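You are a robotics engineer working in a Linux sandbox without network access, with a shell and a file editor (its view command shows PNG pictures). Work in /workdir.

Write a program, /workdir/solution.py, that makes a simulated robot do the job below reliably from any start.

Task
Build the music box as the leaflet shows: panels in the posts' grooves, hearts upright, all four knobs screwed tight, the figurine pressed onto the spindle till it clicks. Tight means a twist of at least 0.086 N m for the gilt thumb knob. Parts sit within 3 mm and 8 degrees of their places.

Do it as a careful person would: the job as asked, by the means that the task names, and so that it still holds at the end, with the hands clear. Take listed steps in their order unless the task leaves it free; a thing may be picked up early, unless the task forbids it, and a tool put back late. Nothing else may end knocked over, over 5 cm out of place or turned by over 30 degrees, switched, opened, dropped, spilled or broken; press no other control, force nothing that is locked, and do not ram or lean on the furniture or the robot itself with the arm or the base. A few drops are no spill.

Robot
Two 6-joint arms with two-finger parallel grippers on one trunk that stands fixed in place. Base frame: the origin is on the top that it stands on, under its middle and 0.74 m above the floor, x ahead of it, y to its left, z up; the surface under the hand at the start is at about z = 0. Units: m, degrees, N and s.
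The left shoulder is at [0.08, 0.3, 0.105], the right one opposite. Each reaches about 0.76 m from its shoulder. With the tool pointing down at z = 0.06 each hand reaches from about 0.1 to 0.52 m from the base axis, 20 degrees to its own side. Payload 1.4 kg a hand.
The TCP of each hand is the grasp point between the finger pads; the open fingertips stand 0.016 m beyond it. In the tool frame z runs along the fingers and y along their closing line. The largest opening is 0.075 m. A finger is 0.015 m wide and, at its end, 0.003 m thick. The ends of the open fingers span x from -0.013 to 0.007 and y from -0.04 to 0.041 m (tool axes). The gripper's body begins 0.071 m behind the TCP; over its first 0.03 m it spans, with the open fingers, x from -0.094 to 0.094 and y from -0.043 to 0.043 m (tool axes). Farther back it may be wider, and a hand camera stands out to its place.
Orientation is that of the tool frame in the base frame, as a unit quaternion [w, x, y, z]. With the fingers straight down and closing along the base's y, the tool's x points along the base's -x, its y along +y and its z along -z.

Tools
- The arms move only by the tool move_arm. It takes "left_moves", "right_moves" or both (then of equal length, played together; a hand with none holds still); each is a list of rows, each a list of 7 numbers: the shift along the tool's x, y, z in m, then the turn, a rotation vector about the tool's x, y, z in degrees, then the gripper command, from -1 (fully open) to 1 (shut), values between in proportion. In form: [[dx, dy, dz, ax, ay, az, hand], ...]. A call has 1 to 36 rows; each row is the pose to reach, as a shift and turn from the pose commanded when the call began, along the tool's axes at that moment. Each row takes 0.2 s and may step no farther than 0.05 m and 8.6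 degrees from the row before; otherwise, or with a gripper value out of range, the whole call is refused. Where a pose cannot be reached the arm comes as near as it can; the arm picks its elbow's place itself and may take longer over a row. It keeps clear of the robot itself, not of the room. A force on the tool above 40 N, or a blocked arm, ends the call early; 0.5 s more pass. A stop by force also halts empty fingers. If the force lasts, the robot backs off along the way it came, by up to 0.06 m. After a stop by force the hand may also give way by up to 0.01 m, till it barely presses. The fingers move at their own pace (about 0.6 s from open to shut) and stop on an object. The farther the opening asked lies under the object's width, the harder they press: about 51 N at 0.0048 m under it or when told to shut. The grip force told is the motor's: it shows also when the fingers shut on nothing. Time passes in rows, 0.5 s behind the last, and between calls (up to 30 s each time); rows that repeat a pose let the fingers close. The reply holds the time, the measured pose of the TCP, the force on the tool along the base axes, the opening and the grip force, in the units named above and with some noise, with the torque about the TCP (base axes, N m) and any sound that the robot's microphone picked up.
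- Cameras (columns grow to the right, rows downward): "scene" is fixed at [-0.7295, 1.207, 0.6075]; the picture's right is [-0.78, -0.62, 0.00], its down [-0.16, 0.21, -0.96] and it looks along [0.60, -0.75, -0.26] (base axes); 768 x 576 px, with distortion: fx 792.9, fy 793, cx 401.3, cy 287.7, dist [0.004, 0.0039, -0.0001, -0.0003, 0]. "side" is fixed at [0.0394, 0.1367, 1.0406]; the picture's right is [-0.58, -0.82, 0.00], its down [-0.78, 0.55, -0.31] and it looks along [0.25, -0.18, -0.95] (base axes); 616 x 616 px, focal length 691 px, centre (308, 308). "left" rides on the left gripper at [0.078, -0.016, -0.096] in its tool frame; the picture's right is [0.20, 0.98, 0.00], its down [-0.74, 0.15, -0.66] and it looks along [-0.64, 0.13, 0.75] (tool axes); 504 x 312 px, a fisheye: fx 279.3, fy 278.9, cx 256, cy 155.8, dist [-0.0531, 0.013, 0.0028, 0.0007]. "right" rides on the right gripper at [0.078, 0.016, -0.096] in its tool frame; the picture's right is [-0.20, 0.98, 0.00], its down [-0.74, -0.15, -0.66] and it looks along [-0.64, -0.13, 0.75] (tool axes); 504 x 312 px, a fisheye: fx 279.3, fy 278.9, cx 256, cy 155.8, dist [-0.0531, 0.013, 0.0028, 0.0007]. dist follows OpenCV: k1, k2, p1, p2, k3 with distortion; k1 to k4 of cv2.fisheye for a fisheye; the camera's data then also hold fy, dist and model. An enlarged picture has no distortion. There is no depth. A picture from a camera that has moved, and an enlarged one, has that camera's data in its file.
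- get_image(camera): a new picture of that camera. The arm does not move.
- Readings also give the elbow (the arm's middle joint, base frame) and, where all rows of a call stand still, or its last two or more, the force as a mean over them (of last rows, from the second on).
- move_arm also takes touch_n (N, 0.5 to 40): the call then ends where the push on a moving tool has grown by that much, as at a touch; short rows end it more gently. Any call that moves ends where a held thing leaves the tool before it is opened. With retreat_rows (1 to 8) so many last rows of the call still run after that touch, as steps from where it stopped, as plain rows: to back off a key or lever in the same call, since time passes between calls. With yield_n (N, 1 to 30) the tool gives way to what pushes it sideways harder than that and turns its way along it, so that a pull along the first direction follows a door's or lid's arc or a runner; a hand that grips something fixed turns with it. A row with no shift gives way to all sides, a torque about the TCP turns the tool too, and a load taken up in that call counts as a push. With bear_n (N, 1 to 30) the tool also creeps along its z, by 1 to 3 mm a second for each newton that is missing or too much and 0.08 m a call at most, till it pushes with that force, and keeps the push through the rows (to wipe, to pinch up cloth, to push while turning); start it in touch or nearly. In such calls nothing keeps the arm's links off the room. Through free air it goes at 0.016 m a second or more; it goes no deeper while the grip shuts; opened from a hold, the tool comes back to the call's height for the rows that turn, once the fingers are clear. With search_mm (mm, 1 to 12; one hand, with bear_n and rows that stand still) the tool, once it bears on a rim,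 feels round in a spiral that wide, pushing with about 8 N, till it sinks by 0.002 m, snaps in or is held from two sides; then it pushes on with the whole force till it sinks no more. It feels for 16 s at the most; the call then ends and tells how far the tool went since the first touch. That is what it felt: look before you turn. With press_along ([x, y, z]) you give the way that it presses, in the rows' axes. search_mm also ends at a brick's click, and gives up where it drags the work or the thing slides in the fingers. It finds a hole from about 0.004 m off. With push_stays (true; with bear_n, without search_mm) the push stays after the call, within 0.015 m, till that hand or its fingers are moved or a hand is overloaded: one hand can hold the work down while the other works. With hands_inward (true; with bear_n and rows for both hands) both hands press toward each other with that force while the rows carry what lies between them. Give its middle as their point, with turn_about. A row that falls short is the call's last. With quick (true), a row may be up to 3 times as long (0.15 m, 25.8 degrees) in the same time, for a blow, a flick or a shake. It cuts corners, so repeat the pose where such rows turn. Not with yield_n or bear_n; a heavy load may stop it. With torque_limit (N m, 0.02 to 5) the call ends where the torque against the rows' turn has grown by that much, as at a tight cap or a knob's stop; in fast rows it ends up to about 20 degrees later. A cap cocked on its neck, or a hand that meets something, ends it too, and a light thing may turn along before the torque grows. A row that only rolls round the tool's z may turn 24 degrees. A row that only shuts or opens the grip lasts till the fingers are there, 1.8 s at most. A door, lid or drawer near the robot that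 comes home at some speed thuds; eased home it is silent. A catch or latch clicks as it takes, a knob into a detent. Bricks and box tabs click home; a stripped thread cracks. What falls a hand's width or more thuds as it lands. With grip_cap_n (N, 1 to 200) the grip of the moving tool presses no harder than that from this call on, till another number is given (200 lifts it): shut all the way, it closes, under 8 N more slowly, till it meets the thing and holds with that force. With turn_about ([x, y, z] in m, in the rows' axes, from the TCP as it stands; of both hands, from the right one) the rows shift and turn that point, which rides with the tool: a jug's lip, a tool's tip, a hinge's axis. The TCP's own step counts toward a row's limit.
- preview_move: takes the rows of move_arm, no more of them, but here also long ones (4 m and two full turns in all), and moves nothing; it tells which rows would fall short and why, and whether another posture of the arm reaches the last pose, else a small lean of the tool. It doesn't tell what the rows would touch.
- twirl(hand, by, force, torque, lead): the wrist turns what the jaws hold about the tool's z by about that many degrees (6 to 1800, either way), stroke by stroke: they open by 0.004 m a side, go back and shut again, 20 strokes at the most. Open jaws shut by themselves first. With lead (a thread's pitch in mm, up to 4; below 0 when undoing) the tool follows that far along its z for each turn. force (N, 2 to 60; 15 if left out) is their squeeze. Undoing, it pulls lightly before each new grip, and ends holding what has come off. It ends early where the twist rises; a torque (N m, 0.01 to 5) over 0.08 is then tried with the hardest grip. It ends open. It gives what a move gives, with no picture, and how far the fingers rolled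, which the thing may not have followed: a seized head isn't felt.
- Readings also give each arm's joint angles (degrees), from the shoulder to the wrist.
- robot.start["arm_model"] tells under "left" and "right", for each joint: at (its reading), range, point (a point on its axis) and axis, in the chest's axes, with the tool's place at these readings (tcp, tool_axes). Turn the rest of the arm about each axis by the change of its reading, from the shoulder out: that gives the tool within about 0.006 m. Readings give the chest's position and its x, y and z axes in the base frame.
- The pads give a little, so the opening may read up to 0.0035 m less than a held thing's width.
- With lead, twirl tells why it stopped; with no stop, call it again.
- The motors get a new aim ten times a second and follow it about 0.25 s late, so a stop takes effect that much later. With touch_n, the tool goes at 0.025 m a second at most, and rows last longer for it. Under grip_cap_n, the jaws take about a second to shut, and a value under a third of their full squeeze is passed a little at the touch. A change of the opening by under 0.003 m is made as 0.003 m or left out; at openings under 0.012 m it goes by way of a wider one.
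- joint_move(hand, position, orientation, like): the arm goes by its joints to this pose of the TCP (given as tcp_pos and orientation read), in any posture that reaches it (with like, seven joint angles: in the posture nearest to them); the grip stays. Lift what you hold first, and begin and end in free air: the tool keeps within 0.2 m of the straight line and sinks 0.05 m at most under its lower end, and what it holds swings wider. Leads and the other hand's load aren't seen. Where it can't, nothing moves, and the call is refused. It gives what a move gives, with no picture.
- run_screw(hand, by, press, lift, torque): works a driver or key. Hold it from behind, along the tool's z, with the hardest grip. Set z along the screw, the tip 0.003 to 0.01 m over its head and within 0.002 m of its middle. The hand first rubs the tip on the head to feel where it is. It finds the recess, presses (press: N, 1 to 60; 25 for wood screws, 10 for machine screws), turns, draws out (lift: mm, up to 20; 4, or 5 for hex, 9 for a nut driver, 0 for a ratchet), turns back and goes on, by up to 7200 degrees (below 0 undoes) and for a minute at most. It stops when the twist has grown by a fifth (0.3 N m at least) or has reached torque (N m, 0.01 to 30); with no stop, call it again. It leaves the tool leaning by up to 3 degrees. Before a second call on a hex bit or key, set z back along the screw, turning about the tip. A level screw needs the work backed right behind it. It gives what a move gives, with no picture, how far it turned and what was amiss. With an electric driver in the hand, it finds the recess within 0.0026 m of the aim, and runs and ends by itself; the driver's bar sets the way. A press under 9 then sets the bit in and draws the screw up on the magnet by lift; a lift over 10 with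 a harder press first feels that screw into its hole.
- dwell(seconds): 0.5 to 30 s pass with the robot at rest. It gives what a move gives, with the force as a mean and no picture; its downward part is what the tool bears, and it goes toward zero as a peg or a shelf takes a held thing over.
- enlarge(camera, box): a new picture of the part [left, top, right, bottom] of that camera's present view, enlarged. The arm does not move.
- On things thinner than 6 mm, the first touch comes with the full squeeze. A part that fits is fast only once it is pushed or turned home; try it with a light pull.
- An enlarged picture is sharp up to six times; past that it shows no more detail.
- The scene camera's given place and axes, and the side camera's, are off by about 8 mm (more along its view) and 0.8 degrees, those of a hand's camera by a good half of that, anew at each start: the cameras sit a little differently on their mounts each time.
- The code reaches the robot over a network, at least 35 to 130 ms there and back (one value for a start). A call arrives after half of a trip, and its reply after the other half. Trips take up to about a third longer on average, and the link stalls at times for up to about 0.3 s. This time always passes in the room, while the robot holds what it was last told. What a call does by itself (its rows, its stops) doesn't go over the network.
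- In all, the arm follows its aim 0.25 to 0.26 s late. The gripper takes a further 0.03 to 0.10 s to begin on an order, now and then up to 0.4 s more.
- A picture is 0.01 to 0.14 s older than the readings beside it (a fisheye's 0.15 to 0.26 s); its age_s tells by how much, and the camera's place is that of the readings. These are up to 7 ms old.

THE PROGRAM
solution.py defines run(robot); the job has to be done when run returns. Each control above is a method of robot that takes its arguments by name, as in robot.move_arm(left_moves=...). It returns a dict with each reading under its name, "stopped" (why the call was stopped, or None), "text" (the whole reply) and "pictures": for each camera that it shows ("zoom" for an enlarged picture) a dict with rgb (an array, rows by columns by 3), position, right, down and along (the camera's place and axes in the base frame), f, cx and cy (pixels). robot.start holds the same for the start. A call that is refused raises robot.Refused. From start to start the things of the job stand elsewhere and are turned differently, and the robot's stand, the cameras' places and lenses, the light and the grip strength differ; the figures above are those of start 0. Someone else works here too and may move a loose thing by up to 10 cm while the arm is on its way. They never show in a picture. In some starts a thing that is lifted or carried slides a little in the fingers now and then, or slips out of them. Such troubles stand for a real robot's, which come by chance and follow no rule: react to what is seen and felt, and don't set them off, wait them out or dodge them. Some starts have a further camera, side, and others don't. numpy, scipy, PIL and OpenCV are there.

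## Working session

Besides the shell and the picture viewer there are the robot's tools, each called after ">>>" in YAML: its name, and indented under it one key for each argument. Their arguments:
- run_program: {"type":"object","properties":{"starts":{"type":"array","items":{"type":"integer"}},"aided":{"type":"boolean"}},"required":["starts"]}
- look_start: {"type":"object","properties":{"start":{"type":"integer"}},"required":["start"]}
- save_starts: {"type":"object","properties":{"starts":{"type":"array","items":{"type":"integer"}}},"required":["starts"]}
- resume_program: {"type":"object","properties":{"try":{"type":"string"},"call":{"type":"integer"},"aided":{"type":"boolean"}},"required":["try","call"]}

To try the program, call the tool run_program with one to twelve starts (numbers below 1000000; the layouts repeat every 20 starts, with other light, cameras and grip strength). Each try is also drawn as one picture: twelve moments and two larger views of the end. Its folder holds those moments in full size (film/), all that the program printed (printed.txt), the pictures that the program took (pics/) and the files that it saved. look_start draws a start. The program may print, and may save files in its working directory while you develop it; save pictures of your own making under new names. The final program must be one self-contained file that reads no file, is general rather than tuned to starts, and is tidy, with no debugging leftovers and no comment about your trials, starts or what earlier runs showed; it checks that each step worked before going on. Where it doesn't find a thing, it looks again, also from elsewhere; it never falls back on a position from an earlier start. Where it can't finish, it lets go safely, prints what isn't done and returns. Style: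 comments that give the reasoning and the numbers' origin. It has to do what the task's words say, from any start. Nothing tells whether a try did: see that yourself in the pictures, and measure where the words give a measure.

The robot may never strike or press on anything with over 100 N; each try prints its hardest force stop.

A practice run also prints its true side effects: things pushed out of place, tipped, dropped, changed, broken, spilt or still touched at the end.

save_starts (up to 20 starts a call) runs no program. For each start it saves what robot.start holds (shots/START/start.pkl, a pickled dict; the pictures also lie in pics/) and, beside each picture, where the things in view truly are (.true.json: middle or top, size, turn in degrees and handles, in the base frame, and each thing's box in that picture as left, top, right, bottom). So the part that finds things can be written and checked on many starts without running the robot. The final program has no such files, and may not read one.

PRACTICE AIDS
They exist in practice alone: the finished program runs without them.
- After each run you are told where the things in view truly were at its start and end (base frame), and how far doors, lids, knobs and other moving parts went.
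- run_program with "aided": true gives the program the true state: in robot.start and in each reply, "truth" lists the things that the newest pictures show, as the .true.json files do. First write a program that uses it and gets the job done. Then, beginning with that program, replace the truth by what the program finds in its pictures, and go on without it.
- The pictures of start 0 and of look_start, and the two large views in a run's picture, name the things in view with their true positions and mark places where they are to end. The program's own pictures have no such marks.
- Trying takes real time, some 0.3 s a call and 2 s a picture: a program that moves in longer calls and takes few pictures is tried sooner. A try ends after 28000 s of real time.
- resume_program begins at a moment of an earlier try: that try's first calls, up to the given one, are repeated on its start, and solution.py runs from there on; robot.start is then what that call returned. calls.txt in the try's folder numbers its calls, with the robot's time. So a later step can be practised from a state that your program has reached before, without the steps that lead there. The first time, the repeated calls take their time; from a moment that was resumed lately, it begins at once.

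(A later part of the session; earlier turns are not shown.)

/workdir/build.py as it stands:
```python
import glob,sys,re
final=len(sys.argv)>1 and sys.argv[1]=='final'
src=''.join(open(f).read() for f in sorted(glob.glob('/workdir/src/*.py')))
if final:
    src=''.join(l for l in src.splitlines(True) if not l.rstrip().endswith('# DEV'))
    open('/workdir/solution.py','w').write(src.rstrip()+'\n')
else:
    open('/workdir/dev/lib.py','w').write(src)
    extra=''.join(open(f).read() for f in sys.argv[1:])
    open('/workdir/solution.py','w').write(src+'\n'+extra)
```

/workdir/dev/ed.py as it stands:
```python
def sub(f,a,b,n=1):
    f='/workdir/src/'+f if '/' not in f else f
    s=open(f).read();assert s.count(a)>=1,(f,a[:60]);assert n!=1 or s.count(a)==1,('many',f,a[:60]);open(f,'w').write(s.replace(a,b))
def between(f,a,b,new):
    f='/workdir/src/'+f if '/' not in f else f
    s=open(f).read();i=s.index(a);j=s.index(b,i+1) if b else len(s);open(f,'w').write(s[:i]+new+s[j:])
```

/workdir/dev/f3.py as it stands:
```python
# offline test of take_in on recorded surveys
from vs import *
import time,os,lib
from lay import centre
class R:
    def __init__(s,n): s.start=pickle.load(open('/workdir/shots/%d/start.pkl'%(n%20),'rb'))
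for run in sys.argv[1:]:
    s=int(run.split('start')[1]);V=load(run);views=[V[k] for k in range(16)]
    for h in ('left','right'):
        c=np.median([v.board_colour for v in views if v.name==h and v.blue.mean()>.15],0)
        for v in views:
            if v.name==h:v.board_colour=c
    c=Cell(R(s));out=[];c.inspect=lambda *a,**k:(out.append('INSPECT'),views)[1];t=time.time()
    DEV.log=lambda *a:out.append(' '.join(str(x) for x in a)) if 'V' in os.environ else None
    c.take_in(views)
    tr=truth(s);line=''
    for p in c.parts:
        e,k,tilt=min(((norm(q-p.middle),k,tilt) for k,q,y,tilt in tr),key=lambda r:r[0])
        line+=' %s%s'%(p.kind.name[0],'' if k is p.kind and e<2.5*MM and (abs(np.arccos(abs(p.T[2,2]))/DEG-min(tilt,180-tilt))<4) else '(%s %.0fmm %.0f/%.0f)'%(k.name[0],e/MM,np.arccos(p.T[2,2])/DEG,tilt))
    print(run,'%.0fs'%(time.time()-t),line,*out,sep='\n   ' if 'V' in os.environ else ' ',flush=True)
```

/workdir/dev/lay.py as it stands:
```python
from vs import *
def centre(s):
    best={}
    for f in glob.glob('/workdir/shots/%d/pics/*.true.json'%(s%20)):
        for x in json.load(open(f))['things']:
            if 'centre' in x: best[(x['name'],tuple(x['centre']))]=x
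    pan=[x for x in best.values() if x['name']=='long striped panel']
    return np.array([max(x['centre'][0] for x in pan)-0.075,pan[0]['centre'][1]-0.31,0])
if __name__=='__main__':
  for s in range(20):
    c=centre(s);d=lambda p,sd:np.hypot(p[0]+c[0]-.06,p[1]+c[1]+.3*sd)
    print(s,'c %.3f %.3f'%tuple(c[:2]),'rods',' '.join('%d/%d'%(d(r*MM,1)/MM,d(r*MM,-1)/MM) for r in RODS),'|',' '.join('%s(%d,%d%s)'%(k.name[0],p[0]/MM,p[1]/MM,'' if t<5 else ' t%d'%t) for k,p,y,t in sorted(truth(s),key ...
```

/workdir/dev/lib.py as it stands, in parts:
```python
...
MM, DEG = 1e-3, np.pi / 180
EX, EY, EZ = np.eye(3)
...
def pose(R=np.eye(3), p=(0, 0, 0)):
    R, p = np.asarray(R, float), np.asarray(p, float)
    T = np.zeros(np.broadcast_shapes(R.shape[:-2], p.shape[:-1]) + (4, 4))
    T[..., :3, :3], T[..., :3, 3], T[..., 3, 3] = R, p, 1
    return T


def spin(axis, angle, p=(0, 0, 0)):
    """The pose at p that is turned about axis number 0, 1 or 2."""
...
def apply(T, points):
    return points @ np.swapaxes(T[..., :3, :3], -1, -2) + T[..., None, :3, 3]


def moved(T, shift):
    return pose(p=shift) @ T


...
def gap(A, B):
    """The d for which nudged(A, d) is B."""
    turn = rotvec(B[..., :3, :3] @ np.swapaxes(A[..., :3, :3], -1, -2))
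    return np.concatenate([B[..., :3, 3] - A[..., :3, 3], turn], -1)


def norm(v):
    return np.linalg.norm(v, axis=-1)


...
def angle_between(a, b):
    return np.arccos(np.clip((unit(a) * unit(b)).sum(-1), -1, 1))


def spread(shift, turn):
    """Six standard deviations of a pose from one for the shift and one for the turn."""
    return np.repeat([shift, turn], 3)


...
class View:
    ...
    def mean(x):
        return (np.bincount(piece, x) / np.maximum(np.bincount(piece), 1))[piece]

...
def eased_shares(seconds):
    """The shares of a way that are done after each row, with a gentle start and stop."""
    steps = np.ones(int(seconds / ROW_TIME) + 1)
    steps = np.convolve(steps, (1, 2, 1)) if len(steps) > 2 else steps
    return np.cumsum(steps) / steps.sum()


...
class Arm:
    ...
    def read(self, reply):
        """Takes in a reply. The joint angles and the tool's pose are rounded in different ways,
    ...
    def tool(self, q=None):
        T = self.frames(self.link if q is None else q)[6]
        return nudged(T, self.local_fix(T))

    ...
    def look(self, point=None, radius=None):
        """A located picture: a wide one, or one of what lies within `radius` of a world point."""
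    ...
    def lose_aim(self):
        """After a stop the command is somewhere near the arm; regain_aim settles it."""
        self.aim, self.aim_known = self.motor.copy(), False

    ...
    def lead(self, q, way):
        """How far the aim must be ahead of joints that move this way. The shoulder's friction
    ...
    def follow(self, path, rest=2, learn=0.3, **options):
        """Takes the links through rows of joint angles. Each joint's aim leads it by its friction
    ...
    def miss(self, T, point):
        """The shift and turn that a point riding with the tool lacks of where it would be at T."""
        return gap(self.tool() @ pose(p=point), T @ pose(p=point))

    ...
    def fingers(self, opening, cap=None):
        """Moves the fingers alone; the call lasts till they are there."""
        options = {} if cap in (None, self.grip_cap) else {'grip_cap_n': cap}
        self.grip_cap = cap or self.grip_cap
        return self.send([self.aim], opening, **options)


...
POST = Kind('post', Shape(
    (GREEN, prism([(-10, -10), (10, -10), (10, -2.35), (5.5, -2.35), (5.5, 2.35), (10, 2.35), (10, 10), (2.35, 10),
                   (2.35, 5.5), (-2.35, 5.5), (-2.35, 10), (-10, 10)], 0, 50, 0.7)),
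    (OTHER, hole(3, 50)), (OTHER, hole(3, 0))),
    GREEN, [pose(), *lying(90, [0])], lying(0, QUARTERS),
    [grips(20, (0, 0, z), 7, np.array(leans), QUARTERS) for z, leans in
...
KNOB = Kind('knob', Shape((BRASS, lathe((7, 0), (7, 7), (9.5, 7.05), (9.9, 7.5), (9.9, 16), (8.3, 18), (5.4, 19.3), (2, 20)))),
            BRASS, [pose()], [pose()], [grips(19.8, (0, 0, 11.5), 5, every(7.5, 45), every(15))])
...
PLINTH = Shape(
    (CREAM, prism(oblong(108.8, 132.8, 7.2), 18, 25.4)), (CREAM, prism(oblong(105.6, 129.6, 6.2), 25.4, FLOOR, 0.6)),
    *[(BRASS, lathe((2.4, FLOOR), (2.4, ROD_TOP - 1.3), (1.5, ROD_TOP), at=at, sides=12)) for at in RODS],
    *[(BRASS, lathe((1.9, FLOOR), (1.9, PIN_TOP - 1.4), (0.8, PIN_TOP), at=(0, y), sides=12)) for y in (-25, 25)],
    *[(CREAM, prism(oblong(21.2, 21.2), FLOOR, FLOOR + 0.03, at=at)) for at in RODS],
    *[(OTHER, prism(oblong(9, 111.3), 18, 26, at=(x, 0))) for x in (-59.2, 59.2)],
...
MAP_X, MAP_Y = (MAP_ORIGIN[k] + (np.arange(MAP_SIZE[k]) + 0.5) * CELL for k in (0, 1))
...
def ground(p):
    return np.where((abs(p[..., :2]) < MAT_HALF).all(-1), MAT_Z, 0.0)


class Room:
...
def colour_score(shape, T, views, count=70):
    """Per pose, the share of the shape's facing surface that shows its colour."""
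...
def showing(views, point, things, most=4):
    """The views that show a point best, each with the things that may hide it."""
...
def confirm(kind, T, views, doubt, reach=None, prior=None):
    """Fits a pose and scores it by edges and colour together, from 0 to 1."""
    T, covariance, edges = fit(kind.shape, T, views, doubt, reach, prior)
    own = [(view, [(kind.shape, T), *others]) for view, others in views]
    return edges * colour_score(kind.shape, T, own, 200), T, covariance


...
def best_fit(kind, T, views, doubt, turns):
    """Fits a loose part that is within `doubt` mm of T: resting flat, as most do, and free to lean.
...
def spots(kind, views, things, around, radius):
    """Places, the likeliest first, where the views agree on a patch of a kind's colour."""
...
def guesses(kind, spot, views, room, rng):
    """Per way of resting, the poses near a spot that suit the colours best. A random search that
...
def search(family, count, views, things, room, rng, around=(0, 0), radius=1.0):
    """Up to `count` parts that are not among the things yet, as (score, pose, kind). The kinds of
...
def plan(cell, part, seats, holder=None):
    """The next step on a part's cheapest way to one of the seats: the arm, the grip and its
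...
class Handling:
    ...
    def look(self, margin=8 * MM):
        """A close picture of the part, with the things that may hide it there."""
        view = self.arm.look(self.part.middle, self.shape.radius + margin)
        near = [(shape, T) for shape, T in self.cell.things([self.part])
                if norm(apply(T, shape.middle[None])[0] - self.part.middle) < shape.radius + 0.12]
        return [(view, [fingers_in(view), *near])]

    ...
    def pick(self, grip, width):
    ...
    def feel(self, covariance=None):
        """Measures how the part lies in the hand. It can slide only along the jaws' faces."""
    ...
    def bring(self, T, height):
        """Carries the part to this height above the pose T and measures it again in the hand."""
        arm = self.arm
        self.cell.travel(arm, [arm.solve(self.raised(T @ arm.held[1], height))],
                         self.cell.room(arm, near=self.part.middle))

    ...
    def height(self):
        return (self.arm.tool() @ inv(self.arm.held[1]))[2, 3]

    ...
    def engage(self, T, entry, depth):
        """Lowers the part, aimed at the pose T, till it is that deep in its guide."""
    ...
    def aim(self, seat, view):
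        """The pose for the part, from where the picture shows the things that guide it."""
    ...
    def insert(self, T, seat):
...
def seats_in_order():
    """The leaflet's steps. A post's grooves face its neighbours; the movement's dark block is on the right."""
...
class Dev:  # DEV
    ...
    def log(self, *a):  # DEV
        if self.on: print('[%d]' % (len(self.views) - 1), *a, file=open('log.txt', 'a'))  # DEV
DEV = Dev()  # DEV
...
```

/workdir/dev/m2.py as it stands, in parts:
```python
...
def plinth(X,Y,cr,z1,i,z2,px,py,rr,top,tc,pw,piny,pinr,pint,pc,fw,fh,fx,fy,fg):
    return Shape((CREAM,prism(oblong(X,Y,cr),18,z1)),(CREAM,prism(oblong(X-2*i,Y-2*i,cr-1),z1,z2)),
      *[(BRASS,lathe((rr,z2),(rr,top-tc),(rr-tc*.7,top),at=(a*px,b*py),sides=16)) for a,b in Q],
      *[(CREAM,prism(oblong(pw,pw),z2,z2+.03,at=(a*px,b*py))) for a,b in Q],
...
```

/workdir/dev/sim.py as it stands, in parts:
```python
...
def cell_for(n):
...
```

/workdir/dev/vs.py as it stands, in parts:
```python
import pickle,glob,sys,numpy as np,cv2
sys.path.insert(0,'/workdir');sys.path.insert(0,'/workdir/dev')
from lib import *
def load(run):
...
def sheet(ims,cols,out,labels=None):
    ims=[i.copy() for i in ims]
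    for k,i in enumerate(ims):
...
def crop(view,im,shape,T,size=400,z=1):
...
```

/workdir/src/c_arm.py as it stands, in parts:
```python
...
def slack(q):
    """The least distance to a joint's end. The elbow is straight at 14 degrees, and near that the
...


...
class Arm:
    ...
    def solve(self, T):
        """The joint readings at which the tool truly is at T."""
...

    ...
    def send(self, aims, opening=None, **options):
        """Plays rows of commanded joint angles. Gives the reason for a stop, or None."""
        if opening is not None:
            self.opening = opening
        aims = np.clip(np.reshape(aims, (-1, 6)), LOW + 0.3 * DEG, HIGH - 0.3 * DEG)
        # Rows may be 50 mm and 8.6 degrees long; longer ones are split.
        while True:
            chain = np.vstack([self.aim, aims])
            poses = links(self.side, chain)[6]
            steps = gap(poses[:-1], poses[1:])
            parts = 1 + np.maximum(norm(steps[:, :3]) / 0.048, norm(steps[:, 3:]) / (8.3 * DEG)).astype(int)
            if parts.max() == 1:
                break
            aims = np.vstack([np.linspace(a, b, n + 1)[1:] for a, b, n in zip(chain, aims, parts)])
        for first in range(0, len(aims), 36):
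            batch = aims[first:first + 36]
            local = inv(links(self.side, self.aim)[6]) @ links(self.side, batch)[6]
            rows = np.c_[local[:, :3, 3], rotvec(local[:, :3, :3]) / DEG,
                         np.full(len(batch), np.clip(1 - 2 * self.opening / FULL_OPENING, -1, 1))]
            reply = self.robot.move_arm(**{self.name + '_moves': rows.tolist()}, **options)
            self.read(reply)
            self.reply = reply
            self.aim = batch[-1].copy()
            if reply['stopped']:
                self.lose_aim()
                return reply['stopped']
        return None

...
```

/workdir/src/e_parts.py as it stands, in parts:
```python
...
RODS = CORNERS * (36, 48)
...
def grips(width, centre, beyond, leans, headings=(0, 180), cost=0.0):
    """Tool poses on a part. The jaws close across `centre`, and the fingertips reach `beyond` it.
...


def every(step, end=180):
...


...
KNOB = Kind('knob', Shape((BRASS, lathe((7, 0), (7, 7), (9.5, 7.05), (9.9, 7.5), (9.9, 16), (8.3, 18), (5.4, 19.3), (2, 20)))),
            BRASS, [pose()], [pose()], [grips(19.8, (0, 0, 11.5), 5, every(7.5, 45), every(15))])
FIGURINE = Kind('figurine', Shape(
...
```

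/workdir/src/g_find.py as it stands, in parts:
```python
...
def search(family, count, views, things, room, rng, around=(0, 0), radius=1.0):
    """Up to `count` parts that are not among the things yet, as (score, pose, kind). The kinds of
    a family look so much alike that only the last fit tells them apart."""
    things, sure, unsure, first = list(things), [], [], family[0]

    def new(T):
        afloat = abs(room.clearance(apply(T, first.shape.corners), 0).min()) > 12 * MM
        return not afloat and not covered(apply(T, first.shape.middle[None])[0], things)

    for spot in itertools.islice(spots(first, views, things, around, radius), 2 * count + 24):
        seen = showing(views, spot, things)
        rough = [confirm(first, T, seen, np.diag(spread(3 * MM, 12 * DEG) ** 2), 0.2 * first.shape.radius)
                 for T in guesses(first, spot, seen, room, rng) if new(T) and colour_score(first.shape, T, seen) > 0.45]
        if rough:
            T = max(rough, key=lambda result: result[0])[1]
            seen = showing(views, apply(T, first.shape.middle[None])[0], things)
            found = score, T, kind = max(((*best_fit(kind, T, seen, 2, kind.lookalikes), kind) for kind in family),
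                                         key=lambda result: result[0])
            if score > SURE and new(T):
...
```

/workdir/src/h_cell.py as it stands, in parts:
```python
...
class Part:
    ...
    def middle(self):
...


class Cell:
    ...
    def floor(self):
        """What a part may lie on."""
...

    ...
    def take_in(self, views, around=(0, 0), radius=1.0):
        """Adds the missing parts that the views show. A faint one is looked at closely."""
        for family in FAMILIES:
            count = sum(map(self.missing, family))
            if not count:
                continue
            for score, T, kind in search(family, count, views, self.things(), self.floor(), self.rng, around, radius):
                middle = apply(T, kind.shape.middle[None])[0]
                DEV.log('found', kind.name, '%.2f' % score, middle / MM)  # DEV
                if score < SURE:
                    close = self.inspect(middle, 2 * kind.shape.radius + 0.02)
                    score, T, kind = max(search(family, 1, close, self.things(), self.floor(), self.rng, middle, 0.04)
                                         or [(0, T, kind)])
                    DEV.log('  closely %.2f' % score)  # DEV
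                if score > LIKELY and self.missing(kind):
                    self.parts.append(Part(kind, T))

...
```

```bash
cd /workdir && python3 - <<'E'
import sys;sys.path.insert(0,'/workdir/dev')
from ed import *
sub('h_cell.py','''                    score, T, kind = max(search(family, 1, close, self.things(), self.floor(), self.rng, middle, 0.04)
                                         or [(0, T, kind)])
''','''                    again = (*best_fit(kind, T, showing(close + views, middle, self.things()), 2, kind.lookalikes), kind)
                    afresh = search(family, 1, close, self.things(), self.floor(), self.rng, middle, 0.04)
                    score, T, kind = max([again, *afresh], key=lambda result: result[0])
''')
E
python3 build.py dev/x8.py; cat > dev/f4.py <<'E'
from vs import *
import time,os,lib
rng=np.random.default_rng(0)
H=np.float32(ground(np.stack(np.meshgrid(MAP_X,MAP_Y,indexing='ij'),-1)))
run=sys.argv[1];kind=eval(sys.argv[2]);q=np.array(eval(sys.argv[3]))*MM
s=int(run.split('start')[1]);V=load(run);views=[V[k] for k in range(16)]
for h in ('left','right'):
    c=np.median([v.board_colour for v in views if v.name==h and v.blue.mean()>.15],0)
    for v in views:
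        if v.name==h:v.board_colour=c
things=[(PLINTH,pose())];room=Room(H,things)
for i,spot in enumerate(itertools.islice(spots(kind,views,things,(0,0),1),40)):
    if norm(spot[:2]-q[:2])>0.04: continue
    seen=showing(views,spot,things)
    for rep in range(4):
        line=''
        for T in guesses(kind,spot,seen,room,rng):
            sc,U,_=confirm(kind, T, seen, np.diag(spread(3 * MM, 12 * DEG) ** 2), 0.2 * kind.shape.radius);line+=' | c%.2f s%.2f %s %d'%(colour_score(kind.shape,T,seen),sc,(apply(U,kind.shape.middle[None])[0]/MM).round(),np.arccos(U[2,2])/DEG)
        print(i,(spot[:2]/MM).round(),line)
seen=showing(views,q,things);sheet([crop(v,v.rgb,POST.shape,pose(p=q-(0,0,.025)),300) for v,_ in seen],4,'a.png')
E
cd dev; python3 f4.py 009_start16 POST "(-192,176,10)"; python3 f4.py 009_start16 MOVEMENT "(43,191,54)"
```

```text
2 [-172.  176.]  | c0.72 s0.16 [-197.  176.   22.] 5 | c0.75 s0.13 [-199.  176.   25.] 2 | c0.76 s0.06 [-194.  179.   12.] 103 | c0.67 s0.09 [-176.  189.   13.] 92
2 [-172.  176.]  | c0.72 s0.16 [-197.  176.   22.] 5 | c0.74 s0.12 [-198.  176.   26.] 6 | c0.80 s0.11 [-192.  176.   18.] 117 | c0.75 s0.08 [-187.  180.    9.] 90
2 [-172.  176.]  | c0.76 s0.13 [-200.  175.   26.] 2 | c0.72 s0.15 [-197.  175.   22.] 8 | c0.77 s0.35 [-191.  176.   10.] 90 | c0.77 s0.15 [-192.  173.   13.] 93
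2 [-172.  176.]  | c0.76 s0.13 [-198.  175.   26.] 5 | c0.71 s0.15 [-197.  175.   22.] 8 | c0.74 s0.09 [-189.  179.    8.] 90 | c0.70 s0.06 [-179.  189.   13.] 91
4 [ 32. 192.]  | c0.63 s0.12 [ 43. 191.  54.] 0 | c0.64 s0.10 [ 43. 191.  54.] 1
4 [ 32. 192.]  | c0.66 s0.45 [ 43. 191.  53.] 0 | c0.64 s0.12 [ 43. 191.  54.] 0
4 [ 32. 192.]  | c0.67 s0.11 [ 43. 191.  54.] 0 | c0.64 s0.12 [ 43. 191.  54.] 0
4 [ 32. 192.]  | c0.67 s0.10 [ 43. 191.  54.] 0 | c0.65 s0.45 [ 43. 191.  53.] 0
5 [ 56. 180.]  | c0.64 s0.12 [ 43. 191.  54.] 0 | c0.63 s0.12 [ 43. 191.  54.] 0
5 [ 56. 180.]  | c0.65 s0.45 [ 43. 191.  53.] 0 | c0.68 s0.11 [ 43. 191.  54.] 0
5 [ 56. 180.]  | c0.65 s0.12 [ 43. 191.  54.] 0 | c0.65 s0.45 [ 43. 191.  53.] 0
5 [ 56. 180.]  | c0.63 s0.12 [ 43. 191.  54.] 0 | c0.66 s0.10 [ 43. 191.  54.] 0
7 [ 44. 216.]  | c0.64 s0.12 [ 43. 191.  54.] 0 | c0.66 s0.45 [ 43. 191.  53.] 0
7 [ 44. 216.]  | c0.65 s0.11 [ 43. 191.  54.] 0 | c0.64 s0.12 [ 43. 191.  54.] 0
7 [ 44. 216.]  | c0.68 s0.11 [ 43. 191.  54.] 0 | c0.64 s0.09 [ 44. 190.  54.] 8
7 [ 44. 216.]  | c0.65 s0.45 [ 43. 191.  53.] 0 | c0.67 s0.43 [ 43. 191.  53.] 0
11 [ 32. 164.]  | c0.63 s0.12 [ 43. 191.  54.] 0 | c0.64 s0.11 [ 43. 191.  54.] 0
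11 [ 32. 164.]  | c0.65 s0.45 [ 43. 191.  53.] 0 | c0.63 s0.12 [ 43. 191.  54.] 0
11 [ 32. 164.]  | c0.68 s0.10 [ 43. 191.  54.] 0 | c0.65 s0.45 [ 43. 191.  53.] 0
11 [ 32. 164.]  | c0.67 s0.11 [ 43. 191.  54.] 0 | c0.63 s0.12 [ 43. 191.  54.] 0
```

```bash
cd /workdir && python3 - <<'E'
import sys;sys.path.insert(0,'/workdir/dev')
from ed import *
sub('g_find.py','''    for spot in itertools.islice(spots(first, views, things, around, radius), 2 * count + 24):
        seen''','''    # The guesses are random, so the likeliest spots that are left get further chances.
    rounds = [itertools.islice(spots(first, views, things, around, radius), n) for n in (2 * count + 24, 6, 4, 4, 3, 3)]
    for spot in itertools.chain(*rounds):
        seen''')
E
python3 build.py dev/x8.py; cd dev; python3 f3.py 009_start16 009_start10
```

```text
009_start16 48s  s l s l d m f p p p p k k k k INSPECT INSPECT
009_start10 25s  s s l l d m f p p p p k k k k INSPECT
```

>>> resume_program:
  try: "016_start2"
  call: 280

```text
start 2: the program ran to its end; ended at 788 s after 125 calls; force stops 0; side effects: none; picture: runs/018_start2/film.png
truly, at the start (base frame, m): musical movement middle [0.368, 0.098, 0.054], turned -108.0 degrees; grooved corner post middle [0.268, 0.05, 0.043], turned 93.0 degrees; grooved corner post middle [0.392, -0.161, 0.043], turned -91.0 degrees; grooved corner post middle [0.143, -0.062, 0.043], turned -148.0 degrees; grooved corner post middle [0.152, 0.058, 0.043], turned -113.0 degrees; long striped panel middle [0.37, 0.24, 0.041], turned -90.0 degrees; long striped panel middle [0.31, 0.24, 0.041], turned -90.0 degrees; short striped panel middle [0.25, 0.24, 0.041], turned -90.0 degrees; short striped panel middle [0.19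, 0.24, 0.041], turned -90.0 degrees; music box deck middle [0.335, -0.295, 0.027], turned -90.0 degrees; gilt thumb knob middle [0.22, -0.22, 0.028], turned -90.0 degrees; gilt thumb knob middle [0.22, -0.275, 0.028], turned -90.0 degrees; gilt thumb knob middle [0.22, -0.33, 0.028], turned -90.0 degrees; gilt thumb knob middle [0.22, -0.385, 0.028], turned -90.0 degrees; turntable figurine middle [0.285, -0.41, 0.034], turned -46.0 degrees; pink baby t-shirt middle [0.218, 0.476, 0.034], its own corners (two of the hem, then the upper outer ends) [[0.17, 0.437, 0.002], [0.201, 0.454, 0.002], [0.298, 0.425, 0.006], [0.181, 0.566, 0.001]], the middle of its top edge [0.298, 0.519, 0.008], 23% lying open
truly, at the end (base frame, m): musical movement middle [0.295, -0.07, 0.067], turned -90.0 degrees; grooved corner post middle [0.259, -0.118, 0.053], turned -1.0 degrees; grooved corner post middle [0.332, -0.022, 0.053], turned 180.0 degrees; grooved corner post middle [0.26, -0.022, 0.053], turned -90.0 degrees; grooved corner post middle [0.331, -0.118, 0.053], turned 90.0 degrees; long striped panel middle [0.259, -0.069, 0.054], turned -90.0 degrees; long striped panel middle [0.332, -0.07, 0.054], turned -90.0 degrees; short striped panel middle [0.296, -0.022, 0.054], turned 0.0 degrees; short striped panel middle [0.296, -0.118, 0.054], turned 0.0 degrees; music box deck middle [0.295, -0.07, 0.087], turned -90.0 degrees; gilt thumb knob middle [0.22, -0.22, 0.028], turned -90.0 degrees; gilt thumb knob middle [0.22, -0.275, 0.028], turned -90.0 degrees; gilt thumb knob middle [0.22, -0.33, 0.028], turned -90.0 degrees; gilt thumb knob middle [0.22, -0.385, 0.028], turned -90.0 degrees; turntable figurine middle [0.286, -0.41, 0.034], turned -46.0 degrees; music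 box plinth middle [0.295, -0.07, 0.055], turned -90.0 degrees
```

```bash
cd /workdir; cut -c1-130 runs/018_start2/log.txt | grep -v "plinth\|settled\|sink: 0"
```

```text
[2] found short panel 0.54 [-44.7 310.3  41.5]
[2] found long panel 0.54 [ 15.3 310.3  41.3]
[2] found short panel 0.52 [-104.7  310.3   41.6]
[2] state 286
[2] == long panel left 0.7 seat t=564
[3] spot long panel 0.42 [-0.2  0.2 -0.   0.1  0.2  0.1]
[3] closed 3.0 of 4.0 50.6
[4] feel 0.29 [ 0.9 -0.6 -0.3 -0.5 -0.5 -0.7]
[5] feel 0.43 [-0.3 -0.3  0.1  0.3 -0.2  0.1]
[6] grooves [ 42.5  -0.3 -42.6  -0.4]
[6] engage: sank -0.2 off [0.3 0.  0.5 0.1 1. ] [-4.2  4.9 -0.2]
[6] engage: sank -0.6 off [-0.2  0.8  0.2 -0.1  1. ] [-2.6  4.2 -1.1]
[6] engage: sank 8.7 off [ 1.3 -0.6 -0.3 -0.6  1.2] [-2.2  3.5 -1.4]
[6] sink: 1 left 1.0 [ 4.4 -3.   8.6]
[6] sink: 2 left 0.5 [-1.1  3.4  3.5]
[7] seated 0.36 [ 1.   0.3  2.8  0.8 -0.5  0.2]
[9] seated 0.49 [ 1.4 -0.4  0.6 -0.1 -0.7 -0.1]
[9] state 319
[9] == short panel left 0.3 seat t=628
[10] spot short panel 0.40 [-0.1  0.1 -0.2  0.1 -0.   0. ]
[10] closed 3.0 of 4.0 49.8
[11] feel 0.34 [ 0.8 -0.9 -0.2 -0.3  0.7 -0.7]
[12] feel 0.44 [-1.6 -0.  -0.2  0.1 -1.6  0.2]
[13] grooves [-30.3   0.4  30.9   0. ]
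[13] engage: sank 6.5 off [ 0.4  0.2 -0.5 -0.6 -0.6] [-2.   3.7 -1.5]
[13] sink: 1 left 1.5 [ 2.  -3.1  7.5]
[13] sink: 2 left 1.4 [ 0.7 -2.3  6.5]
[13] sink: 3 left 1.3 [-1.2 -0.3  6.2]
[13] sink: 4 left 2.4 [ 2.  -3.3  1.1]
[14] seated 0.28 [ 0.1 -0.3  1.4  0.6 -0.1 -0.1]
[16] seated 0.53 [ 1.2 -0.4  0.5  0.4 -0.1 -0.2]
[16] state 352
[16] == short panel left 2.2 seat t=689
[17] spot short panel 0.42 [-0.4  0.5 -0.2  0.1  0.6  0.1]
[17] closed 3.0 of 4.0 49.9
[18] feel 0.27 [ 0.9 -0.8 -0.5 -0.4  0.5 -1. ]
[19] feel 0.39 [-0.7 -0.2 -0.1  0.2 -0.8  0.4]
[20] grooves [-30.3   0.4  30.5   0.7]
[20] engage: sank 7.1 off [ 0.1 -1.  -0.6  0.5 -0.1] [-1.6  5.8 -2.7]
[20] sink: 1 left 1.6 [ 1.7 -4.9  2.1]
[20] sink: 2 left 0.3 [-2.6  3.9  2.4]
[21] seated 0.29 [-0.1 -0.5  1.   0.5  0.3 -0.1]
[21] state 381
[21] == deck right 0.1 seat t=739
[22] spot deck 0.45 [ 0.2  0.  -0.1  0.3 -0.1 -0.1]
[22] closed 42.4 of 43.8 50.4
[23] feel 0.51 [ 0.  -0.4 -0.6 -0.   0.  -0.1]
[24] feel 0.48 [-0.  -0.   0.   0.2 -1.3  1. ]
[25] engage: sank 6.2 off [ 0.   0.3  1.  -0.7 -0. ] [-1.6 -1.7 -0.8]
[25] sink: 1 left 2.7 [2.2 0.7 8.7]
[25] sink: 2 left 2.8 [ 2.5  3.9 10.3]
[25] sink: 3 left 3.3 [2.6 3.5 3.6]
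[25] sink: 4 left -0.4 [4.4 3.5 2.6]
[26] seated 0.42 [ 0.5  0.3 -0.5  0.3 -0.   0.2]
[26] state 405
```

```bash
cd /workdir && cat > dev/x9.py <<'E'
def run(robot):
    DEV.on=True;groups=seats_in_order()
    c=DEV.load(robot,groups,'018_start2',405);R=c.robot
    seats=groups[5][2:3];part=[p for p in c.parts if p.kind is KNOB][0]
    tot,arm,grip,width,T,seat=plan(c,part,seats)
    h=Handling(c,arm,part);h.pick(grip,width)
    tot,_,_,_,T,seat=plan(c,part,seats,arm)
    h.bring(T,seat.rise);h.feel();T=h.aim(seat,arm.look());DEV.save(c,groups)
    DEV.log('q',arm.link/DEG,'lean',angle_between(arm.tool()[:3,2],-EZ)/DEG)
    h.engage(T,seat.entry,0.3*MM);DEV.log('height',h.height()/MM);DEV.save(c,groups)
    for k in range(4):
        r=R.twirl(hand=arm.name,by=900,lead=1.0,torque=0.13);arm.read(r);arm.lose_aim()
        DEV.log(r['text']);DEV.log('h',h.height()/MM,'q',arm.link/DEG)
        r=R.enlarge(camera=arm.name,box=[170,60,340,220]);DEV.log([t for t in r.get('truth',[]) if 'knob' in t['name']])
        if 'twist' in r['text']: break
E
python3 build.py dev/x9.py
```

```text
(no output)
```

>>> resume_program:
  try: "018_start2"
  call: 405
  aided: true

```text
start 2: the program ran to its end; ended at 907 s after 22 calls; force stops 0; side effects: music knob is still touched; picture: runs/019_start2/film.png
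truly, at the start (base frame, m): musical movement middle [0.368, 0.098, 0.054], turned -108.0 degrees; grooved corner post middle [0.268, 0.05, 0.043], turned 93.0 degrees; grooved corner post middle [0.392, -0.161, 0.043], turned -91.0 degrees; grooved corner post middle [0.143, -0.062, 0.043], turned -148.0 degrees; grooved corner post middle [0.152, 0.058, 0.043], turned -113.0 degrees; long striped panel middle [0.37, 0.24, 0.041], turned -90.0 degrees; long striped panel middle [0.31, 0.24, 0.041], turned -90.0 degrees; short striped panel middle [0.25, 0.24, 0.041], turned -90.0 degrees; short striped panel middle [0.19, 0.24, 0.041], turned -90.0 degrees; music box deck middle [0.335, -0.295, 0.027], turned -90.0 degrees; gilt thumb knob middle [0.22, -0.22, 0.028], turned -90.0 degrees; gilt thumb knob middle [0.22, -0.275, 0.028], turned -90.0 degrees; gilt thumb knob middle [0.22, -0.33, 0.028], turned -90.0 degrees; gilt thumb knob middle [0.22, -0.385, 0.028], turned -90.0 degrees; turntable figurine middle [0.285, -0.41, 0.034], turned -46.0 degrees; pink baby t-shirt middle [0.218, 0.476, 0.034], its own corners (two of the hem, then the upper outer ends) [[0.17, 0.437, 0.002], [0.201, 0.454, 0.002], [0.298, 0.425, 0.006], [0.181, 0.566, 0.001]], the middle of its top edge [0.298, 0.519, 0.008], 23% lying open
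truly, at the end (base frame, m): musical movement middle [0.295, -0.07, 0.067], turned -90.0 degrees; grooved corner post middle [0.258, -0.119, 0.053], turned 0.0 degrees; grooved corner post middle [0.33, -0.022, 0.053], turned 180.0 degrees; grooved corner post middle [0.259, -0.023, 0.053], turned -90.0 degrees; grooved corner post middle [0.331, -0.119, 0.053], turned 90.0 degrees; long striped panel middle [0.258, -0.071, 0.054], turned -90.0 degrees; long striped panel middle [0.33, -0.07, 0.054], turned -90.0 degrees; short striped panel middle [0.294, -0.022, 0.054], turned 0.0 degrees; short striped panel middle [0.294, -0.119, 0.054], turned 0.0 degrees; music box deck middle [0.295, -0.07, 0.087], turned -90.0 degrees; gilt thumb knob middle [0.22, -0.22, 0.028], turned -90.0 degrees; gilt thumb knob middle [0.22, -0.275, 0.028], turned -90.0 degrees; gilt thumb knob middle [0.259, -0.118, 0.098], turned -100.0 degrees; gilt thumb knob middle [0.22, -0.385, 0.028], turned -90.0 degrees; turntable figurine middle [0.286, -0.41, 0.034], turned -46.0 degrees; music box plinth middle [0.295, -0.07, 0.055], turned -90.0 degrees
```

```bash
cd /workdir; cut -c1-700 runs/019_start2/log.txt | grep -v "^left_\|chest\|elbow"
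```

```text
[0] spot knob 0.65 [ 0.   0.1  0.9 -1.5 -1.  -1.3]
[0] settled after 0 [ 1.2 -0.4  0.1 -1.5 -1.2 -1.7]
[0] settled after 0 [-0.3 -0.9  0.  -0.  -0.   0.2]
[0] closed 18.9 of 19.8 50.0
[1] feel 0.65 [ 0.8 -0.3 -0.3  0.1 -0.5 -0.1]
[2] feel 0.60 [-0.1 -0.1  0.3  0.   0.6  0. ]
[3] plinth [-0.1  0.1  0.1 -0.   0.1 -0. ]
[3] state 414
[3] q [ 38.1   0.9 102.5  70.7  92.2  39.9] lean 6.734240175329338
[3] settled after 3 [ 0.1 -0.1 -0.3  0.1 -0.2 -0. ]
[3] engage: sank 3.5 off [ 0.1  0.1  0.7 -0.9 -0.1] [-3.3 -2.7  1.6]
[3] height 87.66915297264762
[3] state 419
[3] t: 851.0
right_tcp_pos: [0.259, -0.117, 0.1047]
right_orientation: [0.026, 0.654, 0.756, 0.025]
right_ft_force: [1.5, 0.9, 1.8]
right_ft_torque: [-0.11, 0.02, 0.06]
right_gripper_width: 0.0197
right_gripper_force: 13.6
right_joint angles: [35.7, -8.2, 0.0, 116.8, 68.0, 92.2, 117.2]
fingers rolled: 79.0
strokes: 5
stopped: the arm has no room for the strokes
[3] h 80.24080757760044 q [ 35.8  -8.2 116.8  67.9  92.3 117.2]
[3] [{'name': 'gilt thumb knob', 'centre': [0.22, -0.22, 0.028], 'size': [0.02, 0.02, 0.02], 'yaw': -90.0, 'tilt': 0, 'foot_top_z': [0.018, 0.038]}, {'name': 'gilt thumb knob', 'centre': [0.22, -0.275, 0.028], 'size': [0.02, 0.02, 0.02], 'yaw': -90.0, 'tilt': 0, 'foot_top_z': [0.018, 0.038]}, {'name': 'gilt thumb knob', 'centre': [0.259, -0.118, 0.098], 'size': [0.02, 0.02, 0.02], 'yaw': -103.0, 'tilt': 0, 'foot_top_z': [0.088, 0.108]}, {'name': 'gilt thumb knob', 'centre': [0.22, -0.385, 0.028], 'size': [0.02, 0.02, 0.02], 'yaw': -90.0, 'tilt': 0, 'foot_top_z': [0.018, 0.038]}]
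[3] t: 866.8
right_tcp_pos: [0.2571, -0.1192, 0.1011]
right_orientation: [0.018, 0.658, 0.753, 0.014]
right_ft_force: [0.6, 0.3, 0.6]
right_mean force: [1.43, 1.03, 1.06]
right_ft_torque: [-0.05, 0.16, 0.01]
right_gripper_width: 0.0251
right_gripper_force: 11.3
right_joint angles: [35.2, -7.5, 0.0, 117.0, 68.4, 91.6, 117.5]
fingers rolled: 0.0
strokes: 0
stopped: the grip shut on nothing
[3] h 76.50806964918041 q [ 35.3  -7.5 117.   68.4  91.7 117.4]
[3] [{'name': 'gilt thumb knob', 'centre': [0.22, -0.22, 0.028], 'size': [0.02, 0.02, 0.02], 'yaw': -90.0, 'tilt': 0, 'foot_top_z': [0.018, 0.038]}, {'name': 'gilt thumb knob', 'centre': [0.22, -0.275, 0.028], 'size': [0.02, 0.02, 0.02], 'yaw': -90.0, 'tilt': 0, 'foot_top_z': [0.018, 0.038]}, {'name': 'gilt thumb knob', 'centre': [0.26, -0.118, 0.098], 'size': [0.02, 0.02, 0.02], 'yaw': -102.0, 'tilt': 0, 'foot_top_z': [0.088, 0.108]}, {'name': 'gilt thumb knob', 'centre': [0.22, -0.385, 0.028], 'size': [0.02, 0.02, 0.02], 'yaw': -90.0, 'tilt': 0, 'foot_top_z': [0.018, 0.038]}]
[3] t: 881.7
right_tcp_pos: [0.2572, -0.1195, 0.1007]
right_orientation: [0.014, 0.66, 0.751, 0.011]
right_ft_force: [0.4, -0.3, -0.1]
right_mean force: [0.48, 0.06, 0.45]
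right_ft_torque: [-0.04, 0.14, 0.03]
right_gripper_width: 0.0251
right_gripper_force: 9.2
right_joint angles: [34.8, -7.3, 0.0, 116.9, 68.7, 91.2, 117.4]
fingers rolled: 0.0
strokes: 0
stopped: the grip shut on nothing
[3] h 76.16373132435312 q [ 34.9  -7.3 116.9  68.7  91.3 117.4]
[3] [{'name': 'gilt thumb knob', 'centre': [0.22, -0.22, 0.028], 'size': [0.02, 0.02, 0.02], 'yaw': -90.0, 'tilt': 0, 'foot_top_z': [0.018, 0.038]}, {'name': 'gilt thumb knob', 'centre': [0.22, -0.275, 0.028], 'size': [0.02, 0.02, 0.02], 'yaw': -90.0, 'tilt': 0, 'foot_top_z': [0.018, 0.038]}, {'name': 'gilt thumb knob', 'centre': [0.26, -0.119, 0.098], 'size': [0.02, 0.02, 0.02], 'yaw': -100.0, 'tilt': 0, 'foot_top_z': [0.088, 0.108]}, {'name': 'gilt thumb knob', 'centre': [0.22, -0.385, 0.028], 'size': [0.02, 0.02, 0.02], 'yaw': -90.0, 'tilt': 0, 'foot_top_z': [0.018, 0.038]}]
[3] t: 907.1
right_tcp_pos: [0.2598, -0.121, 0.1017]
right_orientation: [0.007, 0.666, 0.746, 0.012]
right_ft_force: [3.0, 3.2, 2.1]
right_ft_torque: [-0.09, 0.0, 0.06]
right_gripper_width: 0.0192
right_gripper_force: 12.7
right_joint angles: [33.7, -6.9, 0.0, 116.4, 69.0, 90.4, 117.2]
fingers rolled: 3.0
strokes: 3
stopped: the arm has no room for the strokes
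[3] h 77.23928167197144 q [ 33.8  -6.9 116.4  68.9  90.5 117.3]
[3] [{'name': 'gilt thumb knob', 'centre': [0.22, -0.22, 0.028], 'size': [0.02, 0.02, 0.02], 'yaw': -90.0, 'tilt': 0, 'foot_top_z': [0.018, 0.038]}, {'name': 'gilt thumb knob', 'centre': [0.22, -0.275, 0.028], 'size': [0.02, 0.02, 0.02], 'yaw': -90.0, 'tilt': 0, 'foot_top_z': [0.018, 0.038]}, {'name': 'gilt thumb knob', 'centre': [0.259, -0.118, 0.098], 'size': [0.02, 0.02, 0.02], 'yaw': -100.0, 'tilt': 0, 'foot_top_z': [0.088, 0.108]}, {'name': 'gilt thumb knob', 'centre': [0.22, -0.385, 0.028], 'size': [0.02, 0.02, 0.02], 'yaw': -90.0, 'tilt': 0, 'foot_top_z': [0.018, 0.038]}]
```

```bash
cd /workdir && python3 - <<'E'
import sys;sys.path.insert(0,'/workdir/dev')
from ed import *
sub('e_parts.py','[grips(19.8, (0, 0, 11.5), 5, every(7.5, 45), every(15))]','[grips(19.8, (0, 0, 11.5), 5, [15], every(15))]')
sub('c_arm.py','''            parts = 1 + np.maximum(norm(steps[:, :3]) / 0.048, norm(steps[:, 3:]) / (8.3 * DEG)).astype(int)''',
'''            length = np.maximum(norm(steps[:, :3]) / 0.048, norm(steps[:, 3:]) / (8.3 * DEG))
            parts = 1 + (length / (3 if options.get('quick') else 1)).astype(int)''')
E
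python3 build.py dev/x9.py; cd dev; python3 - <<'E'
from sim import *
c=cell_for(2);arm=c.arms[0]
for lean in (15,-15,0,7.5,22.5):
  G=grips(19.8,(0,0,11.5),5,[lean],[0])[0][0]
  for at in RODS:
    T=spin(2,every(5)*DEG,np.r_[at,85]*MM)@G;q=arm.solve(T);ok=slack(q)>3*DEG
    print(lean,at,int(norm(at*MM-arm.x[:2])/MM),ok.sum()*5,np.ptp(q[ok]/DEG,axis=0).round() if ok.any() else '')
E
```

```text
15 [36 48] 388 100 [ 26.  20.  29.  21.  30. 227.]
15 [ 36 -48] 326 145 [ 31.  27.  33.  23.  30. 222.]
15 [-36 -48] 269 200 [ 38.  32.  34.  21.  30. 220.]
15 [-36  48] 341 130 [ 30.  24.  31.  22.  30. 223.]
-15 [36 48] 388 220 [  1.   7.  11.  24.  30. 217.]
-15 [ 36 -48] 326 225 [  1.   7.   9.  22.  30. 222.]
-15 [-36 -48] 269 230 [  1.   7.   7.  21.  30. 228.]
-15 [-36  48] 341 225 [  1.   7.   9.  23.  30. 222.]
0 [36 48] 388 245 [ 13.  17.  25.   9.   0. 228.]
0 [ 36 -48] 326 245 [ 15.  14.  18.   4.   0. 226.]
0 [-36 -48] 269 250 [ 19.  14.  15.   1.   0. 228.]
0 [-36  48] 341 245 [ 15.  15.  19.   5.   0. 226.]
7.5 [36 48] 388 110 [ 20.  16.  24.  14.  15. 222.]
7.5 [ 36 -48] 326 250 [ 24.  25.  33.  18.  15. 223.]
7.5 [-36 -48] 269 260 [ 29.  25.  27.  12.  15. 229.]
7.5 [-36  48] 341 185 [ 23.  23.  31.  18.  15. 225.]
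22.5 [36 48] 388 90 [ 32.  22.  32.  26.  45. 222.]
22.5 [ 36 -48] 326 120 [ 39.  29.  35.  28.  45. 221.]
22.5 [-36 -48] 269 160 [ 47.  35.  37.  27.  45. 224.]
22.5 [-36  48] 341 115 [ 37.  28.  35.  29.  45. 223.]
```

```bash
cd /workdir && sed -i 's/11.5), 5, \[15\], every(15))/11.5), 5, [-15], every(15))/' src/e_parts.py && cat > dev/x9.py <<'E'
def run(robot):
    DEV.on=True;groups=seats_in_order()
    c=DEV.load(robot,groups,'018_start2',405);R=c.robot
    seats=groups[5][2:3];part=[p for p in c.parts if p.kind is KNOB][0]
    tot,arm,grip,width,T,seat=plan(c,part,seats)
    h=Handling(c,arm,part);h.pick(grip,width)
    seat=seats[0]
    def arc(T,G):
        q=arm.solve(T@spin(2,-np.arange(0,720,2)*DEG)@G);ok=slack(q)>4*DEG
        k=np.flatnonzero(ok[1:]&~ok[:-1])[0]+1;n=np.argmin(ok[k:]);return T@spin(2,-k*2*DEG),(n-1)*2*DEG
    T,span=arc(c.plinth@seat.poses[0],arm.held[1]);DEV.log('span',span/DEG)
    h.bring(T,seat.rise);h.feel();U=h.aim(seat,arm.look());T=pose(T[:3,:3],U[:3,3])
    h.engage(T,seat.entry,2*MM);DEV.log('height',h.height()/MM);DEV.save(c,groups)
    def tr():
        r=R.enlarge(camera=arm.name,box=[170,60,340,220]);return [(t['centre'],t['yaw'],t['tilt']) for t in r.get('truth',[]) if 'knob' in t['name'] and t['centre'][2]>.05]
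    z=h.height();G=arm.held[1];arm.fingers(0,15);cap=15
    for k in range(16):
        S=moved(T,(z-T[2,3])*EZ);sh=eased_shares(span/(38*DEG))
        rows=arm.solve(moved(S@spin(2,-span*sh),-(2*MM+0*sh[:,None])*EZ)@G);t=arm.reply['t']
        a=arm.link[5]
        st=arm.follow(rows,learn=0,torque_limit=0.12);r=arm.reply
        DEV.log(k,'cap',cap,'turned %.0f'%((arm.link[5]-a)/DEG),'h %.1f'%(h.height()/MM),'lag',(arm.aim-arm.motor-arm.lead(arm.link,np.zeros(6)))/DEG,'tq',np.array(r['right_ft_torque'])*100,'F',arm.force,'w',arm.width,r['right_gripper_force'],st,tr(),[l for l in r['text'].split('\n') if 'sound' in l or 'heard' in l])
        if st: DEV.save(c,groups);DEV.log(r['text'][-300:]);break
        arm.fingers(34*MM);z-=0.55*MM;S=moved(T,(z-T[2,3])*EZ)
        arm.follow(arm.solve(S@spin(2,-span*(1-eased_shares(span/(90*DEG))))@grip0(T,G)),learn=0,quick=True);G=grip0(T,G)
        DEV.log('   back',arm.miss(S@G,8*MM*EZ)/spread(MM,DEG));arm.fingers(0,cap);DEV.log('   time',arm.reply['t']-t)
def grip0(T,G):
    g=KNOB.grips;return g[norm(gap(g,G)[:,3:]).argmin()]
E
python3 build.py dev/x9.py
```

```text
(no output)
```

>>> resume_program:
  try: "018_start2"
  call: 405
  aided: true

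```text
start 2: the program ran to its end; ended at 1012 s after 70 calls; force stops 0; side effects: music knob is still touched; picture: runs/020_start2/film.png
truly, at the start (base frame, m): musical movement middle [0.368, 0.098, 0.054], turned -108.0 degrees; grooved corner post middle [0.268, 0.05, 0.043], turned 93.0 degrees; grooved corner post middle [0.392, -0.161, 0.043], turned -91.0 degrees; grooved corner post middle [0.143, -0.062, 0.043], turned -148.0 degrees; grooved corner post middle [0.152, 0.058, 0.043], turned -113.0 degrees; long striped panel middle [0.37, 0.24, 0.041], turned -90.0 degrees; long striped panel middle [0.31, 0.24, 0.041], turned -90.0 degrees; short striped panel middle [0.25, 0.24, 0.041], turned -90.0 degrees; short striped panel middle [0.19, 0.24, 0.041], turned -90.0 degrees; music box deck middle [0.335, -0.295, 0.027], turned -90.0 degrees; gilt thumb knob middle [0.22, -0.22, 0.028], turned -90.0 degrees; gilt thumb knob middle [0.22, -0.275, 0.028], turned -90.0 degrees; gilt thumb knob middle [0.22, -0.33, 0.028], turned -90.0 degrees; gilt thumb knob middle [0.22, -0.385, 0.028], turned -90.0 degrees; turntable figurine middle [0.285, -0.41, 0.034], turned -46.0 degrees; pink baby t-shirt middle [0.218, 0.476, 0.034], its own corners (two of the hem, then the upper outer ends) [[0.17, 0.437, 0.002], [0.201, 0.454, 0.002], [0.298, 0.425, 0.006], [0.181, 0.566, 0.001]], the middle of its top edge [0.298, 0.519, 0.008], 23% lying open
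truly, at the end (base frame, m): grooved corner post middle [0.258, -0.118, 0.053], turned 0.0 degrees; grooved corner post middle [0.331, -0.023, 0.053], turned 179.0 degrees; grooved corner post middle [0.259, -0.022, 0.053], turned -91.0 degrees; grooved corner post middle [0.33, -0.119, 0.053], turned 89.0 degrees; long striped panel middle [0.259, -0.07, 0.054], turned -91.0 degrees; short striped panel middle [0.295, -0.023, 0.054], turned -1.0 degrees; music box deck middle [0.295, -0.07, 0.086], turned -91.0 degrees; gilt thumb knob middle [0.22, -0.22, 0.028], turned -90.0 degrees; gilt thumb knob middle [0.22, -0.275, 0.028], turned -90.0 degrees; gilt thumb knob middle [0.259, -0.117, 0.093], turned 119.0 degrees; gilt thumb knob middle [0.22, -0.385, 0.028], turned -90.0 degrees; turntable figurine middle [0.286, -0.41, 0.034], turned -46.0 degrees; music box plinth middle [0.295, -0.07, 0.055], turned -91.0 degrees; blue project board middle [0.295, -0.07, 0.015], turned -90.0 degrees; pink baby t-shirt middle [0.218, 0.476, 0.034], its own corners (two of the hem, then the upper outer ends) [[0.17, 0.437, 0.002], [0.201, 0.454, 0.002], [0.298, 0.425, 0.006], [0.181, 0.566, 0.001]], the middle of its top edge [0.298, 0.519, 0.008], 23% lying open; music box leaflet middle [0.572, -0.07, 0.133], turned -90.0 degrees
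```

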